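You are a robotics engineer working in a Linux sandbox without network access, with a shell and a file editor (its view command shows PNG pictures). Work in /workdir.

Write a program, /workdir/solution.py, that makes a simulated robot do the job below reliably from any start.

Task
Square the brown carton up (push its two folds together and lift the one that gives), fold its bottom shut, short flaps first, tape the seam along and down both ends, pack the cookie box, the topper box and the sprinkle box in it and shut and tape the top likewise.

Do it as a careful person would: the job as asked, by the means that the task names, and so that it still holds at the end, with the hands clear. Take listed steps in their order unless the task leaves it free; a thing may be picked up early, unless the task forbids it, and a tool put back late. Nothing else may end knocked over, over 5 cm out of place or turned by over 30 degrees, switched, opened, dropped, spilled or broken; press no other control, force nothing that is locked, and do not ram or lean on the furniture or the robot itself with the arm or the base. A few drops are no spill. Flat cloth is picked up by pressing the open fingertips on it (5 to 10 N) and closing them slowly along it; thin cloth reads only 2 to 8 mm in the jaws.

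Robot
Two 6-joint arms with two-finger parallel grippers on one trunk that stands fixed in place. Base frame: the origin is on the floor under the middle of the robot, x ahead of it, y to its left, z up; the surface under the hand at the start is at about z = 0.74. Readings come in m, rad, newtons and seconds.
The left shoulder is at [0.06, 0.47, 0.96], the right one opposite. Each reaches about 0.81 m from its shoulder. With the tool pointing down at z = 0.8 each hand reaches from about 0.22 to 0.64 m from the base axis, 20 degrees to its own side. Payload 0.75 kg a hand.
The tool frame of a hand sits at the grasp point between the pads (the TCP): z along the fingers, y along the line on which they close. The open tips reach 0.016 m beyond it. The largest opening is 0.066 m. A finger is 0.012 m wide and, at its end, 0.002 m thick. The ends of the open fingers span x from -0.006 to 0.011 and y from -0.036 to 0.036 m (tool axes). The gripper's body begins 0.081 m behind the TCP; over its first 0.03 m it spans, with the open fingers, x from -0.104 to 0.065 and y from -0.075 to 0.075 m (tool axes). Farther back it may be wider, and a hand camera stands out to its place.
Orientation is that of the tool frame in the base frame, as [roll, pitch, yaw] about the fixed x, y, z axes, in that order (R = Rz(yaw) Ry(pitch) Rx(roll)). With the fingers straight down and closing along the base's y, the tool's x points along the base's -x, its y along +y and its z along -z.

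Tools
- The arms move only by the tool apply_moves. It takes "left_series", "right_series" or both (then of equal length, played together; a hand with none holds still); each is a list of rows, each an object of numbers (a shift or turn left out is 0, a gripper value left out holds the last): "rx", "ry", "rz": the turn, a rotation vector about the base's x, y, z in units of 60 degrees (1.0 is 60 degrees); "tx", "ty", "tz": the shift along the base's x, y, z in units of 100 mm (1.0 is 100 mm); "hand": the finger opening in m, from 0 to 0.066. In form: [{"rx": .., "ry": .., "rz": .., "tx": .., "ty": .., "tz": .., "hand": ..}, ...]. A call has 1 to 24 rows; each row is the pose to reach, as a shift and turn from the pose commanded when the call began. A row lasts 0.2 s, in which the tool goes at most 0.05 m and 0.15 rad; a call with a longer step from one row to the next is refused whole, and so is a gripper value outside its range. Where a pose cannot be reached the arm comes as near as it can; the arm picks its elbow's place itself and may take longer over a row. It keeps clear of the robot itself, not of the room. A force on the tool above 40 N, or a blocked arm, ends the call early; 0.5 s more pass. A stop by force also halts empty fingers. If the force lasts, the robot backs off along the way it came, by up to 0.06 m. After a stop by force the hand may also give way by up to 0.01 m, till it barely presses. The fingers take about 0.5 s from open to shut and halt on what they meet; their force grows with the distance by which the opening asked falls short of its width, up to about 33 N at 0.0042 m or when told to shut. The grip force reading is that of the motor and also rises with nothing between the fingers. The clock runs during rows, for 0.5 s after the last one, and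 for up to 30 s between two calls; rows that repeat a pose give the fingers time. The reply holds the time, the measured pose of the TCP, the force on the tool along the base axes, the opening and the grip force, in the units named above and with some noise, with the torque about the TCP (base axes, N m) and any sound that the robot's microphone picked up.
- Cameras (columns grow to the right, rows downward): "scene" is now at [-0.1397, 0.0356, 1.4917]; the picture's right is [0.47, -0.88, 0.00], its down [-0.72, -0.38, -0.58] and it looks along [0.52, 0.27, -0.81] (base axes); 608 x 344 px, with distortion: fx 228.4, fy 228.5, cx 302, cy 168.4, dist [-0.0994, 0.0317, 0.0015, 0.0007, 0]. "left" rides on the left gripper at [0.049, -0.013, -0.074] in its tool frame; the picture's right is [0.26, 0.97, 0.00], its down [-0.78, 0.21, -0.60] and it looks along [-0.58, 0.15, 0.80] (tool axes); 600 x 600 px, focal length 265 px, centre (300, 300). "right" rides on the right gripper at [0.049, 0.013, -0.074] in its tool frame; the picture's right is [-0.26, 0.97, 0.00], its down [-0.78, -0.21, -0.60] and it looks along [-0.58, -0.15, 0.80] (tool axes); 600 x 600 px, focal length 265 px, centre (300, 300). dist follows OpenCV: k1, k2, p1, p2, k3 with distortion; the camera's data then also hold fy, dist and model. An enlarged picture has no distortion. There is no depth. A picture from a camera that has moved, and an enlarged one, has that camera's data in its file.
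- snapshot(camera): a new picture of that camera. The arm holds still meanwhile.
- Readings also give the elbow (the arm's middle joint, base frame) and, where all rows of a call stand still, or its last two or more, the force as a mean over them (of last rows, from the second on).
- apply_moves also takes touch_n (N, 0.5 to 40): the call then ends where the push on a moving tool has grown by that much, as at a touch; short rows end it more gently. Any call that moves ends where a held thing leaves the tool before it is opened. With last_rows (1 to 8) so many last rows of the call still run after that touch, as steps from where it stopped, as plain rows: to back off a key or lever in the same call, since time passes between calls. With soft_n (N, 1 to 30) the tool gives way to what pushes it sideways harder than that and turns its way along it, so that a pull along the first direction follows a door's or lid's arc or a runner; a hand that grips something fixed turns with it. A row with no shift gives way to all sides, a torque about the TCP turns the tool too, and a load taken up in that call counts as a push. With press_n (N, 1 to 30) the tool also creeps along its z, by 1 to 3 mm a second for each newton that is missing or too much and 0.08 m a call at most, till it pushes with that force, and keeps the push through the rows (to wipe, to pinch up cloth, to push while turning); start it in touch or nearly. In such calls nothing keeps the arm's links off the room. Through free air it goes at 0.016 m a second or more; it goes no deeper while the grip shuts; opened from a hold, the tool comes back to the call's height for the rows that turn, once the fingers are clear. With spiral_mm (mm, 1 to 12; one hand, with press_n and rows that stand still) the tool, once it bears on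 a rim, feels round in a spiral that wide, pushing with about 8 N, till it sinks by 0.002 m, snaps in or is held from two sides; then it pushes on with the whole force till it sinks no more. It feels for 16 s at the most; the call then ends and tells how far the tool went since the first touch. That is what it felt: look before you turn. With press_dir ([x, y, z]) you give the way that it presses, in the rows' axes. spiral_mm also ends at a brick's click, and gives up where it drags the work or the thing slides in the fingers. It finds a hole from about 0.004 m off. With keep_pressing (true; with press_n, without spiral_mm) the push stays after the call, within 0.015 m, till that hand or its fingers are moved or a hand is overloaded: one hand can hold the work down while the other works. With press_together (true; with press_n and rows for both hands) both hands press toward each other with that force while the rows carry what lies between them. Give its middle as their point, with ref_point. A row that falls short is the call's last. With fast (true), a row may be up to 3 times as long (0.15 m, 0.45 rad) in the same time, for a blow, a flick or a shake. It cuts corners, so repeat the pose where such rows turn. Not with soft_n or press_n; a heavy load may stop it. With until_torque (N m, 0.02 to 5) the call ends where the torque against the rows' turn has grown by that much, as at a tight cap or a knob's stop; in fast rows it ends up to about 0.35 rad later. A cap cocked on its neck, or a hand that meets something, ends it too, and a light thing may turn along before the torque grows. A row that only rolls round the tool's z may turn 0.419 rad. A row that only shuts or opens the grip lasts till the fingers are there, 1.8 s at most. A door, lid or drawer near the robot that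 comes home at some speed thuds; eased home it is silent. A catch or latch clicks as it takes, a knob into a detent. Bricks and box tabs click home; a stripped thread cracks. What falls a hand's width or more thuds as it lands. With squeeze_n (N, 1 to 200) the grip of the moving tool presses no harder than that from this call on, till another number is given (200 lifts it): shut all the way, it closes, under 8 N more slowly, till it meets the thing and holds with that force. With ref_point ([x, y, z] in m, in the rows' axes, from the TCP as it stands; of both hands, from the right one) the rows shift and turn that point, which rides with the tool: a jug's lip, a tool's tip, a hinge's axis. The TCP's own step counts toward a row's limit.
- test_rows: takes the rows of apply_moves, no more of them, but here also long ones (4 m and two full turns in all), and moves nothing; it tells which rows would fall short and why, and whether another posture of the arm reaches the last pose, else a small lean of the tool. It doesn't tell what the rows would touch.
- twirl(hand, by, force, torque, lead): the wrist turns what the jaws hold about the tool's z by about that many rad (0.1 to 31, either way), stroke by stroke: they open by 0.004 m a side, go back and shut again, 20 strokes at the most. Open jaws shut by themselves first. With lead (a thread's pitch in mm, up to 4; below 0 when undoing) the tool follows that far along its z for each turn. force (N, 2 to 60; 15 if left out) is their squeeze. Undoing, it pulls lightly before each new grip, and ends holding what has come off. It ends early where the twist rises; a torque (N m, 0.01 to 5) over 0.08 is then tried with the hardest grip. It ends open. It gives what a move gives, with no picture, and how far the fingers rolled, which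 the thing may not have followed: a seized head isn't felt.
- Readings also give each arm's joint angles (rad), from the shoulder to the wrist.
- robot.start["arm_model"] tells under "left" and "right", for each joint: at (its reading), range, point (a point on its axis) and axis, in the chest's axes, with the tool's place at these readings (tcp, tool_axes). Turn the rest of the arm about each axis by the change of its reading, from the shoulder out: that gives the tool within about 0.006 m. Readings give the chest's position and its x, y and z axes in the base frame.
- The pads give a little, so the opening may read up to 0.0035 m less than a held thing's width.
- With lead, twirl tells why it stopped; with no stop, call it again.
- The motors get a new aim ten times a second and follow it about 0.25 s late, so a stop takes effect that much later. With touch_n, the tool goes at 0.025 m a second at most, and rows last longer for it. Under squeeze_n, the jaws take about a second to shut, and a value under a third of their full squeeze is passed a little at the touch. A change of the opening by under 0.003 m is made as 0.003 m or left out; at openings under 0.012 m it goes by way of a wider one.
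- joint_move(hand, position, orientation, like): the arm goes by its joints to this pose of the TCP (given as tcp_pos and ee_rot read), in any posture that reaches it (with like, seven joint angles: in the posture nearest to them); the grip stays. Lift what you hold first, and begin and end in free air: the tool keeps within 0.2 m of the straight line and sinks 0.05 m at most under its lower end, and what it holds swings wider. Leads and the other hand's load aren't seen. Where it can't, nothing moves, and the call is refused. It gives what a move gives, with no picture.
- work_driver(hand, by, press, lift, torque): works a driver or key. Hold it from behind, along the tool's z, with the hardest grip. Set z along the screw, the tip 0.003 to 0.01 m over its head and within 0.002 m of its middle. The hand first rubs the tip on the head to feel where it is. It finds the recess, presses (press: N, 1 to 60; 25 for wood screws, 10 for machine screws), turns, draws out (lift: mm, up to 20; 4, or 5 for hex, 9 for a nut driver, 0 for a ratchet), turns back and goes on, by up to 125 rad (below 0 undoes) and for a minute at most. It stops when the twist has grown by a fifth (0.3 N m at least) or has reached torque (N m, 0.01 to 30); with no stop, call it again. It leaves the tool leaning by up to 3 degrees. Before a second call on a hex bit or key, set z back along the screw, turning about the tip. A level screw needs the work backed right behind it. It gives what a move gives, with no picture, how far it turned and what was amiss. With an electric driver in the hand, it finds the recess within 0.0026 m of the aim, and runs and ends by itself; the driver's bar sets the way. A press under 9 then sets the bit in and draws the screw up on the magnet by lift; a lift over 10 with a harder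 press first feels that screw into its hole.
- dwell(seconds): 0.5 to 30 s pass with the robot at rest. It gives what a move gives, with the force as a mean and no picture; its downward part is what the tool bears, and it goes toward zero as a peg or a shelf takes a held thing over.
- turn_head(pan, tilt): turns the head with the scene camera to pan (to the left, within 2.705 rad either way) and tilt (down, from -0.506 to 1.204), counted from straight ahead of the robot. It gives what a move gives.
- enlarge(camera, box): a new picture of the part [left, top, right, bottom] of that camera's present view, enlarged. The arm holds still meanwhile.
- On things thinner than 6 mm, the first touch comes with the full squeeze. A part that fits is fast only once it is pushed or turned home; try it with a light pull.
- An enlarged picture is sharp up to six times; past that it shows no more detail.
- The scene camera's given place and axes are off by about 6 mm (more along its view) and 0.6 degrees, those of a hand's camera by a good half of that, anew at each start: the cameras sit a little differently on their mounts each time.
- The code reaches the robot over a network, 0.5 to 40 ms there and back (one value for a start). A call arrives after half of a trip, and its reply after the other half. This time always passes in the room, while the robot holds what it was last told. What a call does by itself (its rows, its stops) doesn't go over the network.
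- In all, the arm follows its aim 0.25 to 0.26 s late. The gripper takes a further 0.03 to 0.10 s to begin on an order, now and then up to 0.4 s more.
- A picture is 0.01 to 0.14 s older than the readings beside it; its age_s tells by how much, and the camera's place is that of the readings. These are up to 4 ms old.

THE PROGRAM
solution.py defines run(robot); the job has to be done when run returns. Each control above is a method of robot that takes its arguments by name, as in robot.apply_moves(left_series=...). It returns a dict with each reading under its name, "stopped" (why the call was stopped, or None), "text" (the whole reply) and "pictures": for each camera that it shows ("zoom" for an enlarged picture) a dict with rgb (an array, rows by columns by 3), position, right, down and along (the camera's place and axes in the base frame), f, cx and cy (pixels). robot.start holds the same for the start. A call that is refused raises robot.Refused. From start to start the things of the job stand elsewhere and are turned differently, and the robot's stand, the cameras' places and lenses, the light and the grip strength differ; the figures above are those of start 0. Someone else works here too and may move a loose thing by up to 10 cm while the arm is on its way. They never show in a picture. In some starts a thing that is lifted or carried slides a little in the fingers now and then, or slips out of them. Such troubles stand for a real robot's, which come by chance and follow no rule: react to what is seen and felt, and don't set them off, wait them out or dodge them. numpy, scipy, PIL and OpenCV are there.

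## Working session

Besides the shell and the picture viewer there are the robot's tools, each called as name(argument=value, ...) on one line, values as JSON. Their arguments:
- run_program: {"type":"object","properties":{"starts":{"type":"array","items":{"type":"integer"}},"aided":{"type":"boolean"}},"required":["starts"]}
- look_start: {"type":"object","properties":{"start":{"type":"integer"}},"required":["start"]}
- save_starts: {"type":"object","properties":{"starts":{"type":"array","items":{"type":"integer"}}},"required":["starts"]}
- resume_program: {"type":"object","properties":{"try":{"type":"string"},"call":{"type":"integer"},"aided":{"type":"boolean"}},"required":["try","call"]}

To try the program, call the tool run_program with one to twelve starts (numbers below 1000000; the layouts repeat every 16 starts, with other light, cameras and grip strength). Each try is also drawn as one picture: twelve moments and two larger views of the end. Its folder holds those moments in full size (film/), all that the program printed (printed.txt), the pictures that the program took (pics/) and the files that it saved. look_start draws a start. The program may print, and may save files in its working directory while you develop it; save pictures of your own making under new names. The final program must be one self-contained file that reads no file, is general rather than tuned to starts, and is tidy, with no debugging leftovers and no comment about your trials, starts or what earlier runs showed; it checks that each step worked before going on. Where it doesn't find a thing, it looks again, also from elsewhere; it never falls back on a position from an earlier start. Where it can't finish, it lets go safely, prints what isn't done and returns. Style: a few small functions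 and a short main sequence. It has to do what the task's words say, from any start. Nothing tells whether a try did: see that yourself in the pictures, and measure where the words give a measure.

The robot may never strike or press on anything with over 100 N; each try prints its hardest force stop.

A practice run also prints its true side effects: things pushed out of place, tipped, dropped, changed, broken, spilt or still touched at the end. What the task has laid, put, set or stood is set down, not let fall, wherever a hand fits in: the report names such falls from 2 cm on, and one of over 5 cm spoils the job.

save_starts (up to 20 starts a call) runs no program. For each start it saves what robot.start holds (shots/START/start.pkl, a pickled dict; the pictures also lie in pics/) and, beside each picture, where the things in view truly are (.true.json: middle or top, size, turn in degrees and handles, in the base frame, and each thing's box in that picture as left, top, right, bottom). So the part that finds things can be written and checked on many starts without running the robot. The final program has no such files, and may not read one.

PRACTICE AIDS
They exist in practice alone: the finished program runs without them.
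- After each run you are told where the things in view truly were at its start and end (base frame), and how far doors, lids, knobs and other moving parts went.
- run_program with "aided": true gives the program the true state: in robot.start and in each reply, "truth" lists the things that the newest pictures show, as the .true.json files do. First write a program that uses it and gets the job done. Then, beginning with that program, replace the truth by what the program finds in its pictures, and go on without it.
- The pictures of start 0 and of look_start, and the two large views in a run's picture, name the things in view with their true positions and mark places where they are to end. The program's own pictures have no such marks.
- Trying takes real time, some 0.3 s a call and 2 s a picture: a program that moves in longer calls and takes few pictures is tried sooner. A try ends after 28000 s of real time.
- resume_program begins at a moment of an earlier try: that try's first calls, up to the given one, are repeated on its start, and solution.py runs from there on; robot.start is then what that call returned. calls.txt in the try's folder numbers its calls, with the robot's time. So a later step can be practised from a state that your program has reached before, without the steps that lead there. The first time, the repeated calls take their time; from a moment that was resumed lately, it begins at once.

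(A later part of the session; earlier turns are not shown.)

```bash
cd /workdir; ls; wc -l src/*.py dev/*.py
```

```text
dev
pics
runs
shots
solution.py
src
st
start0
v
  285 src/a_core.py
   20 src/b_things.py
  321 src/d_steps.py
  143 src/e_tape.py
  122 src/f_top.py
    5 dev/ed.py
   25 dev/id1.py
   37 dev/id2.py
   40 dev/id3.py
   17 dev/kin.py
  261 dev/lib.py
   16 dev/mont.py
   16 dev/ortho.py
   18 dev/ov1.py
   22 dev/sol_main.py
    8 dev/t1.py
    7 dev/t2.py
   41 dev/t3.py
   15 dev/t4.py
   16 dev/t5.py
   12 dev/t6.py
   15 dev/t7.py
   17 dev/tab.py
  150 dev/wrap.py
 1629 total
```

```bash
cd /workdir; cat src/a_core.py src/b_things.py
```

```text
"""Square up a flat carton, shut and tape its bottom, pack three boxes in it, shut and tape its top."""
from collections import namedtuple

import cv2
import numpy as np
from scipy.optimize import minimize
from scipy.spatial.transform import Rotation

X, Y, Z = np.eye(3)
SIDE = {'left': 1, 'right': -1}
TABLE = 0.74


class Trouble(Exception):
    """A step did not go as it should."""


# ---------------------------------------------------------------- geometry (m, degrees)

def vec(*values):
    return np.array(values, float)


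def unit(v):
    return v / np.linalg.norm(v)


def sin(degrees):
    return np.sin(np.radians(degrees))


def cos(degrees):
    return np.cos(np.radians(degrees))


def heading(v):
    return np.degrees(np.arctan2(v[1], v[0]))


def wrap(degrees, period=360):
    return (degrees + period / 2) % period - period / 2


def turn(rotvec):
    return cv2.Rodrigues(np.asarray(rotvec, float))[0]


def rot(axis, degrees):
    return turn(axis * np.radians(degrees))


def rotvec(R):
    return Rotation.from_matrix(R).as_rotvec()


class Spot:
    """An upright frame: a centre and a turn about the vertical."""

    def __init__(self, centre, yaw):
        self.c, self.yaw, self.R = np.array(centre, float), yaw, rot(Z, yaw)

    def at(self, x, y, z=0.0):
        return self.c + self.R @ vec(x, y, z)

    def toward(self, other, share):
        return Spot(self.c + share * (other.c - self.c), self.yaw + share * wrap(other.yaw - self.yaw))

    def near(self, other, distance, degrees):
        return np.linalg.norm((other.c - self.c)[:2]) < distance and abs(wrap(other.yaw - self.yaw)) < degrees


# ---------------------------------------------------------------- the arms

SHOULDER = {hand: vec(0.06, 0.47 * side, 0.96) for hand, side in SIDE.items()}
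UPPER_ARM, FOREARM, WRIST, CRANK = 0.3059, 0.3, 0.1997, 0.1974
JOINT_RANGE = np.array([[-3.054, 3.054], [-1.815, 1.2217], [0.035, 3.107],
                        [-3.054, 3.054], [-1.8326, 2.199], [-3.054, 3.054]])
STIFFNESS = vec(90, 300, 250, 40, 70, 20)       # N m per rad
DOWN = np.diag([-1.0, 1.0, -1.0])
FINGERTIP = 0.016
OPEN = 0.066

# A tool pose to reach, with the finger opening and the force and torque that the tool is to exert there.
Way = namedtuple('Way', 'p R gap load', defaults=(None, np.zeros(6)))


def forward(hand, q):
    """Tool position, tool axes and Jacobian at the joint angles q."""
    spin, upper = -SIDE[hand] * Z, UPPER_ARM * vec(np.sin(CRANK), 0, np.cos(CRANK))
    links = ((spin, 0 * Z), (Y, upper), (Y, FOREARM * Z), (spin, 0 * Z), (Y, 0 * Z), (spin, WRIST * Z))
    p, R, joints = SHOULDER[hand], np.eye(3), []
    for angle, (axis, link) in zip(q, links):
        joints.append((p, R @ axis))
        R = R @ turn(axis * angle)
        p = p + R @ link
    points, axes = map(np.array, zip(*joints))
    return p, R, np.hstack([np.cross(axes, p - points), axes]).T


def inverse(hand, p, R):
    """Joint angles for a tool pose: with the wrist bent down, and with it bent the other way."""
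    s, wrist = -SIDE[hand], p - WRIST * R[:, 2] - SHOULDER[hand]
    d = min(np.linalg.norm(wrist), UPPER_ARM + FOREARM - 1e-4)
    waist, slope = np.arctan2(wrist[1], wrist[0]), np.arctan2(np.hypot(*wrist[:2]), wrist[2])
    upper = slope - np.arccos((UPPER_ARM ** 2 + d * d - FOREARM ** 2) / (2 * UPPER_ARM * d)) - CRANK
    fore = slope + np.arccos((FOREARM ** 2 + d * d - UPPER_ARM ** 2) / (2 * FOREARM * d))
    M = (turn(waist * Z) @ turn(fore * Y)).T @ R
    twist, bend, roll = np.arctan2(M[1, 2], M[0, 2]), np.arccos(np.clip(M[2, 2], -1, 1)), np.arctan2(M[2, 1], -M[2, 0])
    arm = [s * waist, upper, fore - upper]
    return (vec(*arm, s * twist, bend, s * roll),
            vec(*arm, s * (twist - np.pi * np.sign(twist)), -bend, s * (roll - np.pi * np.sign(roll))))


def sag_and_friction(q):
    """How far each joint rests off its aim by the arm's weight, and how far it trails by friction."""
    fore = q[1] + q[2]
    tool = np.sin(fore) * np.cos(q[4]) + np.cos(fore) * np.sin(q[4]) * np.cos(q[3])
    sag = vec(0, 0.0162 * np.sin(q[1] + CRANK) + 0.0118 * np.sin(fore) + 0.002 * tool,
              0.0072 * np.sin(fore) + 0.0156 * tool, 0, 0, 0)
    return sag, vec(0.0037, 0, 0.0059, 0.0031, 0.0032, 0.009) + 0.63 * np.abs(sag)


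def wrench(force, arm):
    return np.concatenate([force, np.cross(arm, force)])


def tip(point, R, gap=None, push=0 * Z):
    """The way that puts the fingertips on a point, pushing with a force."""
    reach = FINGERTIP * R[:, 2]
    return Way(point - reach, R, gap, wrench(push, reach))


def moved(way, shift, gap=None):
    """The same way shifted, without its load."""
    return Way(way.p + shift, way.R, way.gap if gap is None else gap)


def between(a, b, share):
    return Way(a.p + share * (b.p - a.p), turn(share * rotvec(b.R @ a.R.T)) @ a.R, b.gap,
               a.load + share * (b.load - a.load))


def radius(hand, point):
    return np.linalg.norm((point - SHOULDER[hand][:2]) if len(point) == 2 else (point - SHOULDER[hand])[:2])


def outward(hand, point):
    """Tool axes that point down with the camera on the shoulder's side."""
    return rot(Z, heading(point - SHOULDER[hand])) @ DOWN


class Arm:
    """What one arm was told. Its aim leads the wanted pose by sag, friction and the load."""

    def __init__(self, hand, reading):
        self.hand, self.reading = hand, reading
        self.reset()

    def pose(self):
        R = Rotation.from_euler('xyz', self.reading[self.hand + '_ee_rot']).as_matrix()
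        return Way(vec(*self.reading[self.hand + '_tcp_pos']), R)

    def fingertip(self):
        now = self.pose()
        return now.p + FINGERTIP * now.R[:, 2]

    def gap(self):
        return self.reading[self.hand + '_grip_width']

    def lag(self):
        return self.want.p - self.pose().p

    def push(self):
        """The force that the tool exerts, as told by how far the soft joints have given."""
        J = forward(self.hand, self.q)[2][:3]
        return self.want.load[:3] + np.linalg.solve(J / STIFFNESS @ J.T, self.lag())

    def reset(self):
        self.want = self.aim = self.pose()
        self.q, self.sense = np.delete(self.reading[self.hand + '_joint angles'], 2), np.zeros(6)

    def lead(self, way, q=None):
        if q is None:
            q = min(inverse(self.hand, way.p, way.R), key=lambda other: np.abs(other - self.q).sum())
        self.sense, self.q = np.clip(self.sense + (q - self.q) / 0.003, -1, 1), q
        sag, friction = sag_and_friction(q)
        give = forward(self.hand, q)[2].T @ way.load / STIFFNESS
        return Way(*forward(self.hand, q - sag + friction * self.sense + give)[:2])

    def rows(self, ways):
        """Rows for apply_moves through closely spaced ways."""
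        start, rows = self.aim, []
        for way in ways:
            goal = self.lead(way)
            shift, twist = goal.p - self.aim.p, rotvec(goal.R @ self.aim.R.T)
            self.aim = Way(self.aim.p + shift * min(1, 0.0495 / (np.linalg.norm(shift) + 1e-9)),
                           turn(twist * min(1, 0.148 / (np.linalg.norm(twist) + 1e-9))) @ self.aim.R)
            values = [*(self.aim.p - start.p) * 10, *rotvec(self.aim.R @ start.R.T) / np.radians(60)]
            rows.append(dict(zip(('tx', 'ty', 'tz', 'rx', 'ry', 'rz'), map(float, values))))
            if way.gap is not None:
                rows[-1]['hand'] = float(way.gap)
        self.want = ways[-1]
        return rows

    def learn(self):
        """After a move through free air, take most of the remaining error into the next aims."""
        now = self.pose()
        self.aim = Way(self.aim.p - 0.6 * self.lag(), turn(0.4 * rotvec(now.R @ self.want.R.T)) @ self.aim.R)


class Bench:
    """The robot and what it knows about the table."""

    def __init__(self, robot):
        self.robot, self.heard, self.at, self.tries = robot, '', {}, 0
        self.arm = {hand: Arm(hand, robot.start) for hand in SIDE}

    def call(self, tool, **arguments):
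        reply = getattr(self.robot, tool)(**arguments)
        if 'left_tcp_pos' in reply:
            self.heard += str(reply.get('heard') or '')
            for arm in self.arm.values():
                arm.reading = reply
        short = [key for key in reply if 'hand out of reach' in key]
        if reply['stopped'] or short:
            for arm in self.arm.values():
                arm.reset()
            raise Trouble(reply['stopped'] or short[0])
        return reply

    def move(self, ways, speed=0.2, hold=0, touching=False):
        """Play one list of ways for each hand named, in step with one another."""
        steps = {hand: [self.arm[hand].want] for hand in ways}
        for goals in zip(*ways.values()):
            legs = [(steps[hand][-1], goal) for hand, goal in zip(ways, goals)]
            count = max(max(np.linalg.norm(b.p - a.p) / (0.2 * speed), np.linalg.norm(rotvec(b.R @ a.R.T)) / 0.125,
                            np.linalg.norm((b.load - a.load)[:3]) / 4) for a, b in legs)
            count = max(1, int(np.ceil(count - 1e-6)))
            for hand, (a, b) in zip(ways, legs):
                steps[hand] += [between(a, b, (k + 1) / count) for k in range(count)]
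        steps = {hand: line[1:] + line[-1:] * hold for hand, line in steps.items()}
        self.heard = ''
        for first in range(0, len(next(iter(steps.values()))), 24):
            self.call('apply_moves', **{hand + '_series': self.arm[hand].rows(line[first:first + 24])
                                        for hand, line in steps.items()})
        if not touching:
            for hand in ways:
                self.arm[hand].learn()

    def go(self, hand, *ways, **how):
        self.move({hand: ways}, **how)

    def both(self, ways_of, **how):
        self.move({hand: ways_of(hand) for hand in SIDE}, **how)

    def braced(self, hand, *ways, **how):
        """Move one hand while the other, where it is, takes up the level part of the push."""
        other = min(SIDE, key=hand.__eq__)
        still = self.arm[other].want
        self.move({hand: ways, other: [still._replace(load=vec(*-way.load[:2], *still.load[2:])) for way in ways]},
                  touching=True, **how)

    def grip(self, hand, gap, squeeze=200):
        rows = self.arm[hand].rows([self.arm[hand].want._replace(gap=gap)] * 3)
        self.call('apply_moves', squeeze_n=squeeze, **{hand + '_series': rows})

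    def jump(self, hand, way, wrist_up=False):
        """Go by the joints, which may change the way that the wrist is bent."""
        arm = self.arm[hand]
        q = inverse(hand, way.p, way.R)[wrist_up]
        arm.want, arm.aim = way, arm.lead(way, q)
        self.call('joint_move', hand=hand, position=arm.aim.p.tolist(), like=np.insert(q, 2, 0).tolist(),
                  orientation=Rotation.from_matrix(arm.aim.R).as_euler('xyz').tolist())

    def lift(self, height, *hands):
        self.move({hand: [moved(self.arm[hand].want, height * Z)] for hand in hands or SIDE})

    def park(self, *hands):
        """Take hands that are clear of the work out of the scene camera's view."""
        ways = {hand: [Way(vec(0.3, 0.4 * SIDE[hand], 1.04), DOWN)] for hand in hands or SIDE}
        for hand in list(ways):
            if self.arm[hand].q[4] < 0 or abs(self.arm[hand].q[3]) > 1.7:
                self.jump(hand, *ways.pop(hand))
        if ways:
            self.move(ways)


# ---------------------------------------------------------------- the things

# The carton's frame has its origin in the middle of the walls and x along the seam, away from the robot.
HALF_LENGTH, HALF_WIDTH, FLAP = 0.1115, 0.0765, 0.076
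END, LID = 0.1133, 0.05                         # outer face of an end wall, and of the shut flaps
SHORT_HINGE, LONG_HINGE = 0.0445, 0.048
ON_BOTTOM, ON_FLAPS, ON_SIDE = TABLE + 0.05, TABLE + 0.124, TABLE + 0.0785
FLAT_HALF = vec(0.124, 0.185)                   # flat: x towards the top flaps, the folds at either end of y
FLAT_TOP = 0.0115
BOXES = {'cookie box': vec(0.115, 0.056, 0.038), 'topper box': vec(0.095, 0.05, 0.034),
         'sprinkle box': vec(0.075, 0.046, 0.036)}

# The gun's frame, as it lies on its side: x from the handle to the nose.
GUN_OUTLINE = ((-0.033, 0), (0.125, 0.065)), ((0.12, -0.035), (0.04, 0.035))      # two rectangles: middle, half sizes
GUN_HEIGHT = 0.029
ROLLER, ROLLER_RADIUS = vec(0.1415, -0.0505, 0), 0.012
GUN_GRIP = Way(vec(-0.04, -0.017, -0.009), DOWN @ rot(Z, 180))
GUN_WEIGHT, GUN_MIDDLE = 2.8, vec(0.04, -0.005, 0)
```

```bash
cd /workdir; cat src/d_steps.py
```

```text
# ---------------------------------------------------------------- making room

PACKING_ROOM, PICKING_REACH = vec(0.175, 0.19), 0.57      # kept free round the carton; from a shoulder to a box


def clearance(points, zones):
    """Least distance of table points from the rectangles (spot, half sizes); below 0 inside one."""
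    return np.min([(np.abs((points - spot.c[:2]) @ spot.R[:2, :2]) - half).max(-1) for spot, half in zones], 0)


def obstacles(b, but):
    """Rectangles for what stands on the table and for what lies beyond its free part."""
    halves = {'flat': FLAT_HALF, 'carton': vec(END, HALF_WIDTH), **{name: size[:2] / 2 + 0.008 for name, size in BOXES.items()}}
    zones = [(b.at[name], half) for name, half in halves.items() if name in b.at and name != but]
    zones += [(Spot(b.at['gun'].at(*middle), b.at['gun'].yaw), vec(*half)) for middle, half in GUN_OUTLINE]
    return zones + [(Spot(vec(b.edge - 0.99, 0, 0), 0), 1), (Spot(vec(0, 1.58, 0), 0), 1),
                    (Spot(vec(b.back + 1, 0.115, 0), 0), vec(1, 0.23))]


def nearer_hand(point):
    return min(SIDE, key=lambda hand: radius(hand, point))


def free_place(b, name, keep_out, reach):
    """The nearest place for a box that is out of the zones and within reach, by a clear straight way."""
    box, solid = b.at[name], obstacles(b, name)
    outline = np.array([box.at(x, y)[:2] - box.c[:2] for x in np.linspace(-0.5, 0.5, 5) * BOXES[name][0]
                        for y in vec(-0.5, 0.5) * BOXES[name][1]])
    if clearance(box.c[:2] + outline, keep_out).min() > 0 and radius(nearer_hand(box.c), box.c) < reach + 0.01:
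        return box
    shifts = np.mgrid[-24:25, -24:25].reshape(2, -1).T * 0.01
    goals, ways = box.c[:2] + shifts, box.c[:2] + shifts * np.linspace(0.1, 1, 8)[:, None, None]
    squeeze = np.maximum(0, 0.012 - clearance(goals[:, None] + outline, keep_out + solid).min(-1))
    bump = np.maximum(0, -clearance(ways[:, :, None] + outline, solid).min((0, 2)))
    stretch = np.maximum(0, np.linalg.norm(goals - SHOULDER[nearer_hand(box.c)][:2], axis=1) - reach)
    cost = np.linalg.norm(shifts, axis=1) + 12 * (squeeze + bump + stretch)
    return Spot(vec(*goals[np.argmin(cost)], box.c[2]), box.yaw)


def reaching(hand, points, least=0):
    """Tool axes that lean towards the shoulder as far as it takes to reach the points."""
    far = max(points, key=lambda point: radius(hand, point))
    lean = np.degrees(np.arcsin(np.clip((radius(hand, far) - 0.545) / 0.216, sin(least), sin(48))))
    return outward(hand, far) @ rot(Y, -lean)


def drag(b, tracks, press):
    """Press a fingertip of each hand named on the first point of its track and draw it through the others."""
    axes = {hand: reaching(hand, track, 20 * (len(tracks) - 1)) for hand, track in tracks.items()}

    def ways(part, up=0.0, force=0.0):
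        return {hand: [tip(point + up * Z, axes[hand], 0, force * (0.4 * unit(track[-1] - track[0]) * (len(track[part]) > 1) - Z))
                       for point in track[part]] for hand, track in tracks.items()}

    first, last = slice(0, 1), slice(-1, None)
    b.move({hand: ways(first, 0.1)[hand] + ways(first, 0.02)[hand] for hand in tracks})
    b.move(ways(first, 0, press), speed=0.06, touching=True)
    b.move(ways(slice(None), 0, press), speed=0.08, touching=True)
    b.move({hand: ways(last)[hand] + ways(last, 0.1)[hand] for hand in tracks})
    b.park(*tracks)


def make_room(b, names, keep_out, reach):
    """Slide boxes out of the zones, and to within reach."""
    for _ in range(8):
        goals = {name: free_place(b, name, keep_out, reach) for name in names}
        names_left = [name for name in names if not goals[name].near(b.at[name], 0.015, 360)]
        if not names_left:
            return
        name = names_left[0]
        start, way = b.at[name].c, goals[name].c - b.at[name].c
        top = start + Z * BOXES[name][2] / 2 - 0.005 * unit(way)
        drag(b, {nearer_hand(start): [top, top + way]}, 5)
        look_at_table(b)


def work_place(b, height):
    """Where the carton is taped: both hands reach it there, and it is clear of the gun."""
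    return Spot(vec(max(0.37, b.edge + 0.095), max(0.01, b.gun_home.c[1] + 0.235), height), -20)


def squaring_place(b):
    """Where the flat carton is opened: its folds face the hands, with room for the right one beside the gun."""
    return Spot(vec(0.41, max(-0.125, b.gun_home.c[1] + 0.125) + FLAT_HALF[1], TABLE), 0)


def flat_contacts(start, goal):
    """A point on the flat carton for each hand: well apart, and as near to the shoulders as can be."""
    points = [(x, y, FLAT_TOP) for x in (-0.085, -0.025, 0.025, 0.085) for y in np.linspace(-0.14, 0.14, 7)]

    def cost(pair):
        ends = [[spot.at(*point) for point in pair] for spot in (start, goal)]
        crowding = sum(max(0, 0.17 - left[1] + right[1]) for left, right in ends)
        return 5 * crowding + sum(max(0.45, *[radius(hand, end[k]) for end in ends]) ** 4
                                  for k, hand in enumerate(SIDE)) - 0.1 * np.hypot(*np.subtract(*pair)[:2])

    return dict(zip(SIDE, min(((left, right) for left in points for right in points), key=cost)))


def lay_out(b):
    """Slide the flat carton to where it is opened, and the boxes out of its way."""
    goal = squaring_place(b)
    keep_out = [(b.at['flat'].toward(goal, share), FLAT_HALF - 0.01) for share in (0.25, 0.5, 0.75)]
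    keep_out += [(goal, FLAT_HALF), (Spot(goal.at(-0.02, 0.04), 0), vec(0.055, 0.31)), (work_place(b, 0), PACKING_ROOM)]
    make_room(b, BOXES, keep_out, PICKING_REACH)
    for _ in range(9):
        flat = b.at['flat']
        if flat.near(goal, 0.014, 3.5):
            return
        stage = flat.toward(goal, min(1, 35 / (abs(wrap(goal.yaw - flat.yaw)) + 1e-6)))
        drag(b, {hand: [flat.toward(stage, share).at(*point) for share in np.linspace(0, 1, 4)]
                 for hand, point in flat_contacts(flat, stage).items()}, 8)
        look_at_table(b)
    raise Trouble('the flat carton does not come to lie before the hands')


# ---------------------------------------------------------------- squaring the carton up

def square_up(b):
    """Push the two folds together, lift the right one, and bend it on beyond square so that it stays."""
    flat, out, up = b.at['flat'], {hand: 0.02 for hand in SIDE}, {hand: 0.0 for hand in SIDE}

    def fold(hand, angle=0, inward=0.0, down=0.0, above=0.0):
        """The hand's way with the carton opened by an angle. From 65 degrees on the right one cups its corner."""
        if hand == 'left':
            lean, gap, shift = np.interp(angle, (35, 65), (45, 52)), 0, vec(0, 0, np.interp(angle, (35, 65), (0, 0.012)))
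        else:
            lean, gap = np.interp(angle, (30, 65, 115, 135), (10, 45, 45, 52)), np.interp(angle, (65, 85), (0, 0.036))
            shift = vec(0, 0.15 * (1 - cos(angle)), max(0, 0.15 * sin(angle) - 0.004))
            shift += gap * vec(0, sin(lean) * np.tan(np.radians(90.1 - angle)) + cos(lean) / 2, -sin(lean) / 2)
        point = vec(-0.02, SIDE[hand] * (FLAT_HALF[1] + out[hand]), up[hand] + above) + shift
        return tip(flat.at(*point), leaning(flat, SIDE[hand] * Y, lean), gap, flat.R @ vec(0, -SIDE[hand] * inward, -down))

    def settle(values, axis, share=1.0):
        for hand in SIDE:
            values[hand] -= share * b.arm[hand].lag() @ (flat.R @ axis(hand))

    def play(steps, speed):
        b.both(lambda hand: [fold(hand, *step) for step in steps], speed=speed, touching=True)

    b.both(lambda hand: [fold(hand, above=0.1), fold(hand, above=0.02)])
    play([(0, 0, 0, -0.007)], 0.06)
    b.both(lambda hand: [moved(b.arm[hand].want, -(b.arm[hand].lag()[2] + 0.001) * Z)], touching=True)
    for hand, height in (('left', 0.0023 + 0.0012 * (0, 1, 3, -1)[b.tries % 4]), ('right', 0.007)):
        up[hand], out[hand] = b.arm[hand].fingertip()[2] - TABLE + height, 0.012
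    play([(0, 0, 0, 0.003), (0,)], 0.06)
    settle(up, lambda hand: Z, -0.7)
    out.update(left=0.0, right=0.0)
    play([(0,), (0, 8), (0, 18)], 0.06)
    settle(out, lambda hand: SIDE[hand] * Y)
    note(b, 'edge', 'up %.1f %.1f out %.1f %.1f' % (up['left'] * 1000, up['right'] * 1000, out['left'] * 1000, out['right'] * 1000))
    play([(0, 18), (7, 18), (14, 12), (25, 8), (35, 8)], 0.045)
    spread = (b.arm['right'].lag() - b.arm['left'].lag()) @ flat.R[:, 1]
    note(b, 'opened 35', 'spread %.1f' % (spread * 1000))
    if not -0.014 < spread < 0.013:
        play([(20, 10), (7, 10), (0, 6)] if spread > 0 else [], 0.06)
        b.both(lambda hand: [moved(b.arm[hand].want, vec(0, 0.02 * SIDE[hand], up)) for up in (0.005, 0.16)])
        raise Trouble('the carton did not open')
    play([(45, 5), (55, 4), (65, 4)], 0.07)
    note(b, 'opened 65')
    play([(72, 3), (79, 3), (86, 3, 2), (95, 3, 3)], 0.06)
    b.go('right', fold('right', 95, 2, 9), touching=True)
    note(b, 'opened 95')
    up['right'] -= b.arm['right'].lag()[2]
    b.go('left', moved(b.arm['left'].want, vec(0, 0.05, 0.02)), moved(b.arm['left'].want, vec(0, 0.11, 0.17)))
    note(b, 'alone')
    b.go('right', *[fold('right', angle, 1.5, down) for angle, down in ((95, 9), (105, 7), (115, 5), (125, 4), (135, 4))],
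         speed=0.08, hold=20, touching=True)
    note(b, 'overbent')
    b.go('right', *[fold('right', angle) for angle in range(125, 74, -10)], speed=0.1, touching=True)
    b.go('right', moved(b.arm['right'].want, vec(0, -0.06, 0.05)))
    b.park()
    del b.at['flat']


def stand_up(b):
    """Take the lying carton by its short bottom flaps and stand it on its top flaps."""
    tube = find_tube(b)
    goal = Spot(vec(max(0.34, b.edge + 0.07), 0, ON_FLAPS), 0)

    def holding(spot, pitch=0, gap=None):
        R = spot.R @ rot(Y, pitch)
        return lambda hand: Way(spot.c + R @ vec(-0.105, SIDE[hand] * HALF_LENGTH, 0.022), R @ rot(Y, -57) @ DOWN, gap)

    def lifted(share, up):
        spot = tube.toward(goal, share)
        return Spot(vec(*spot.c[:2], up), spot.yaw)

    at = holding(tube, gap=OPEN)
    b.both(lambda hand: [Way(at(hand).p + vec(-0.03, 0, 0.13), rot(Y, 20) @ at(hand).R, OPEN),
                         moved(at(hand), tube.R @ vec(-0.06, 0, 0.05)), moved(at(hand), tube.R @ vec(-0.045, 0, 0.02))])
    b.both(lambda hand: [at(hand)], speed=0.08)
    b.both(lambda hand: [holding(tube, gap=0)(hand)], hold=2, touching=True)
    note(b, 'pinched')
    if not all(0.001 < arm.gap() < 0.008 for arm in b.arm.values()):
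        raise Trouble('the short flaps are not between the fingers')
    swing = ((0.15, ON_SIDE + 0.06, 8), (0.7, ON_FLAPS + 0.05, 45), (1, ON_FLAPS + 0.03, 80), (1, ON_FLAPS + 0.012, 90))
    b.both(lambda hand: [holding(lifted(share, up), pitch)(hand) for share, up, pitch in swing], speed=0.15, touching=True)
    b.both(lambda hand: [holding(goal, 90)(hand)], speed=0.05, touching=True)
    b.both(lambda hand: [holding(goal, 90, 0.04)(hand)], hold=1, touching=True)
    b.both(lambda hand: [Way(b.arm[hand].want.p + vec(-0.01, 0, 0.05), rot(Y, -20) @ b.arm[hand].want.R)])
    b.park()
    b.at['carton'] = Spot(goal.c, -90)


# ---------------------------------------------------------------- flaps

def on_flap(carton, out, angle, rho, off=0.004, along=0.0):
    """A point rho from the hinge of the upper flap on the wall that faces `out`, and `off` from its outer face.

    The flap's angle is 0 when it stands up and 90 when it is shut; `along` runs beside the hinge, as y for a
    short flap and as x for a long one.
    """
    short = abs(out[0]) > 0.5
    hinge = out * HALF_LENGTH + SHORT_HINGE * Z + along * Y if short else out * HALF_WIDTH + LONG_HINGE * Z + along * X
    return carton.at(*hinge + rho * (cos(angle) * Z - sin(angle) * out) + off * (cos(angle) * out + sin(angle) * Z))


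def leaning(carton, out, degrees):
    """Tool axes that close along the carton's y, with the wrist leaning towards `out`."""
    return carton.R @ rot(np.cross(Z, out), degrees) @ DOWN


def crease_push(carton, out, angle, rho, splayed=False):
    """The force that it takes to fold a flap on, in or out, at this angle; a fresh crease resists most at 25 degrees."""
    moment = np.sign(angle) * np.interp(abs(angle), (0, 10, 20, 35, 75), (0, 0.27, 0.43, 0.43, 0.28))
    if splayed:
        moment = np.interp(angle, (-40, 10), (0, 0.28))
    return carton.R @ (-cos(angle) * out - sin(angle) * Z) * moment / rho * (0.68 if abs(out[0]) > 0.5 else 1)


def tuck_bottom_flaps(b):
    """Bend both short flaps far into the carton, which stands crosswise, so that they spring back to level."""
    carton = find_carton(b, 'open')

    def finger(hand, angle, rho, lean, off=0.004, effort=0.0):
        out = -SIDE[hand] * X
        return tip(on_flap(carton, out, angle, rho, off), leaning(carton, out, lean) @ rot(Z, -90), 0,
                   effort * crease_push(carton, out, angle, rho))

    b.both(lambda hand: [finger(hand, 0, 0.11, 22, 0.04), finger(hand, 0, 0.055, 22, 0.025)])
    bend = [(angle, 0.055, 22) for angle in (0, 10, 20, 35, 50, 70)] + [(90, 0.048, 15), (110, 0.042, 10), (135, 0.037, 5)]
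    b.both(lambda hand: [finger(hand, *step, effort=1) for step in bend] + [finger(hand, 160, 0.034, 2, effort=1.6)],
           speed=0.07, touching=True)
    b.call('dwell', seconds=8)
    note(b, 'tucked')
    b.both(lambda hand: [finger(hand, 130, 0.035, 5), finger(hand, 90, 0.045, 10, 0.02), finger(hand, 90, 0.03, 15, 0.11)],
           touching=True)
    b.park()


def swing_round(b):
    """Turn the standing carton by its near long flap to where it is taped."""
    carton, goal = find_carton(b, 'tucked'), work_place(b, ON_FLAPS)

    def pinching(share, up, gap):
        spot = carton.toward(goal, share)
        return Way(on_flap(spot, -Y, 0, 0.058 + up, 0), spot.R @ DOWN, gap)

    b.go('right', pinching(0, 0.07, 0.045), pinching(0, 0, 0.045))
    b.grip('right', 0)
    if not 0.001 < b.arm['right'].gap() < 0.008:
        raise Trouble('the long flap is not between the fingers')
    b.go('right', *[pinching(share, 0.001, 0) for share in (0.25, 0.5, 0.75, 1)], speed=0.12, touching=True)
    b.grip('right', 0.04)
    b.lift(0.06, 'right')
    b.park('right')
    b.at['carton'] = goal


HOLD_AT, LONG_RHO = -0.072, 0.048              # where the left hand holds the long flaps: x, and from the hinge


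def on_long_flap(carton, hand, along, angle=90, rho=LONG_RHO, off=0.004, push=0 * Z):
    out = SIDE[hand] * Y
    return tip(on_flap(carton, out, angle, rho, off, along), leaning(carton, out, max(35, 35 - angle / 3)), 0, push)


def fold_long_flap(b, carton, hand, along, start=0):
    """Fold the hand's long flap shut from the angle at which it stands; the other hand braces the carton."""
    b.go(hand, *[on_long_flap(carton, hand, along, angle, 0.125, 0.03) for angle in (start / 2, start)],
         on_long_flap(carton, hand, along, start, off=0.025))
    ways = [on_long_flap(carton, hand, along, angle, push=crease_push(carton, SIDE[hand] * Y, angle, LONG_RHO, start < 0))
            for angle in (*range(start, 0, 15), 0, 10, 20, 35, 50, 65, 80)]
    b.braced(hand, *ways, on_long_flap(carton, hand, along, push=-11 * Z), speed=0.07)
    note(b, hand + ' shut')
    if b.arm[hand].lag()[2] < -0.014:
        raise Trouble('a long flap does not go down')


def take_over(b, carton):
    """The left hand spreads its fingers from its flap over both, which frees the right hand."""
    along = (b.arm['right'].want.p - carton.c) @ carton.R[:, 0]
    b.go('right', *[on_long_flap(carton, 'right', x, 84, push=-3 * Z) for x in (along, 0.03)],
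         on_long_flap(carton, 'right', 0.03, push=-8 * Z), speed=0.08, touching=True)
    note(b, 'slid')
    point = on_flap(carton, Y, 90, LONG_RHO, 0.003, HOLD_AT)
    ways = []
    for share in (0.25, 0.5, 0.75, 1):
        R, gap = carton.R @ rot(Y, -20 * share) @ rot(X, -35 * (1 - share)) @ DOWN, 0.06 * share
        ways.append(tip(point - R[:, 1] * gap / 2, R, gap, -5 * Z))
    b.go('left', *ways, speed=0.05, touching=True)
    b.go('left', tip(carton.at(HOLD_AT, 0, LID + 0.0015), ways[-1].R, 0.06, -13 * Z), touching=True)
    b.go('right', moved(b.arm['right'].want, carton.R @ vec(0, -0.04, 0.08)))
    b.park('right')
    note(b, 'held')


def shut_bottom(b):
    """Fold both long flaps over the short ones and hold them down."""
    carton = b.at['carton'] = find_carton(b, 'tucked')
    pinch = Way(on_flap(carton, -Y, 0, 0.058, 0, -0.04), carton.R @ DOWN, 0.045)
    b.go('right', moved(pinch, 0.07 * Z), pinch)
    b.grip('right', 0)
    fold_long_flap(b, carton, 'left', HOLD_AT)
    b.grip('right', 0.04)
    b.go('right', moved(pinch, 0.055 * Z, 0.04))
    fold_long_flap(b, carton, 'right', HOLD_AT + 0.02)
    take_over(b, carton)
```

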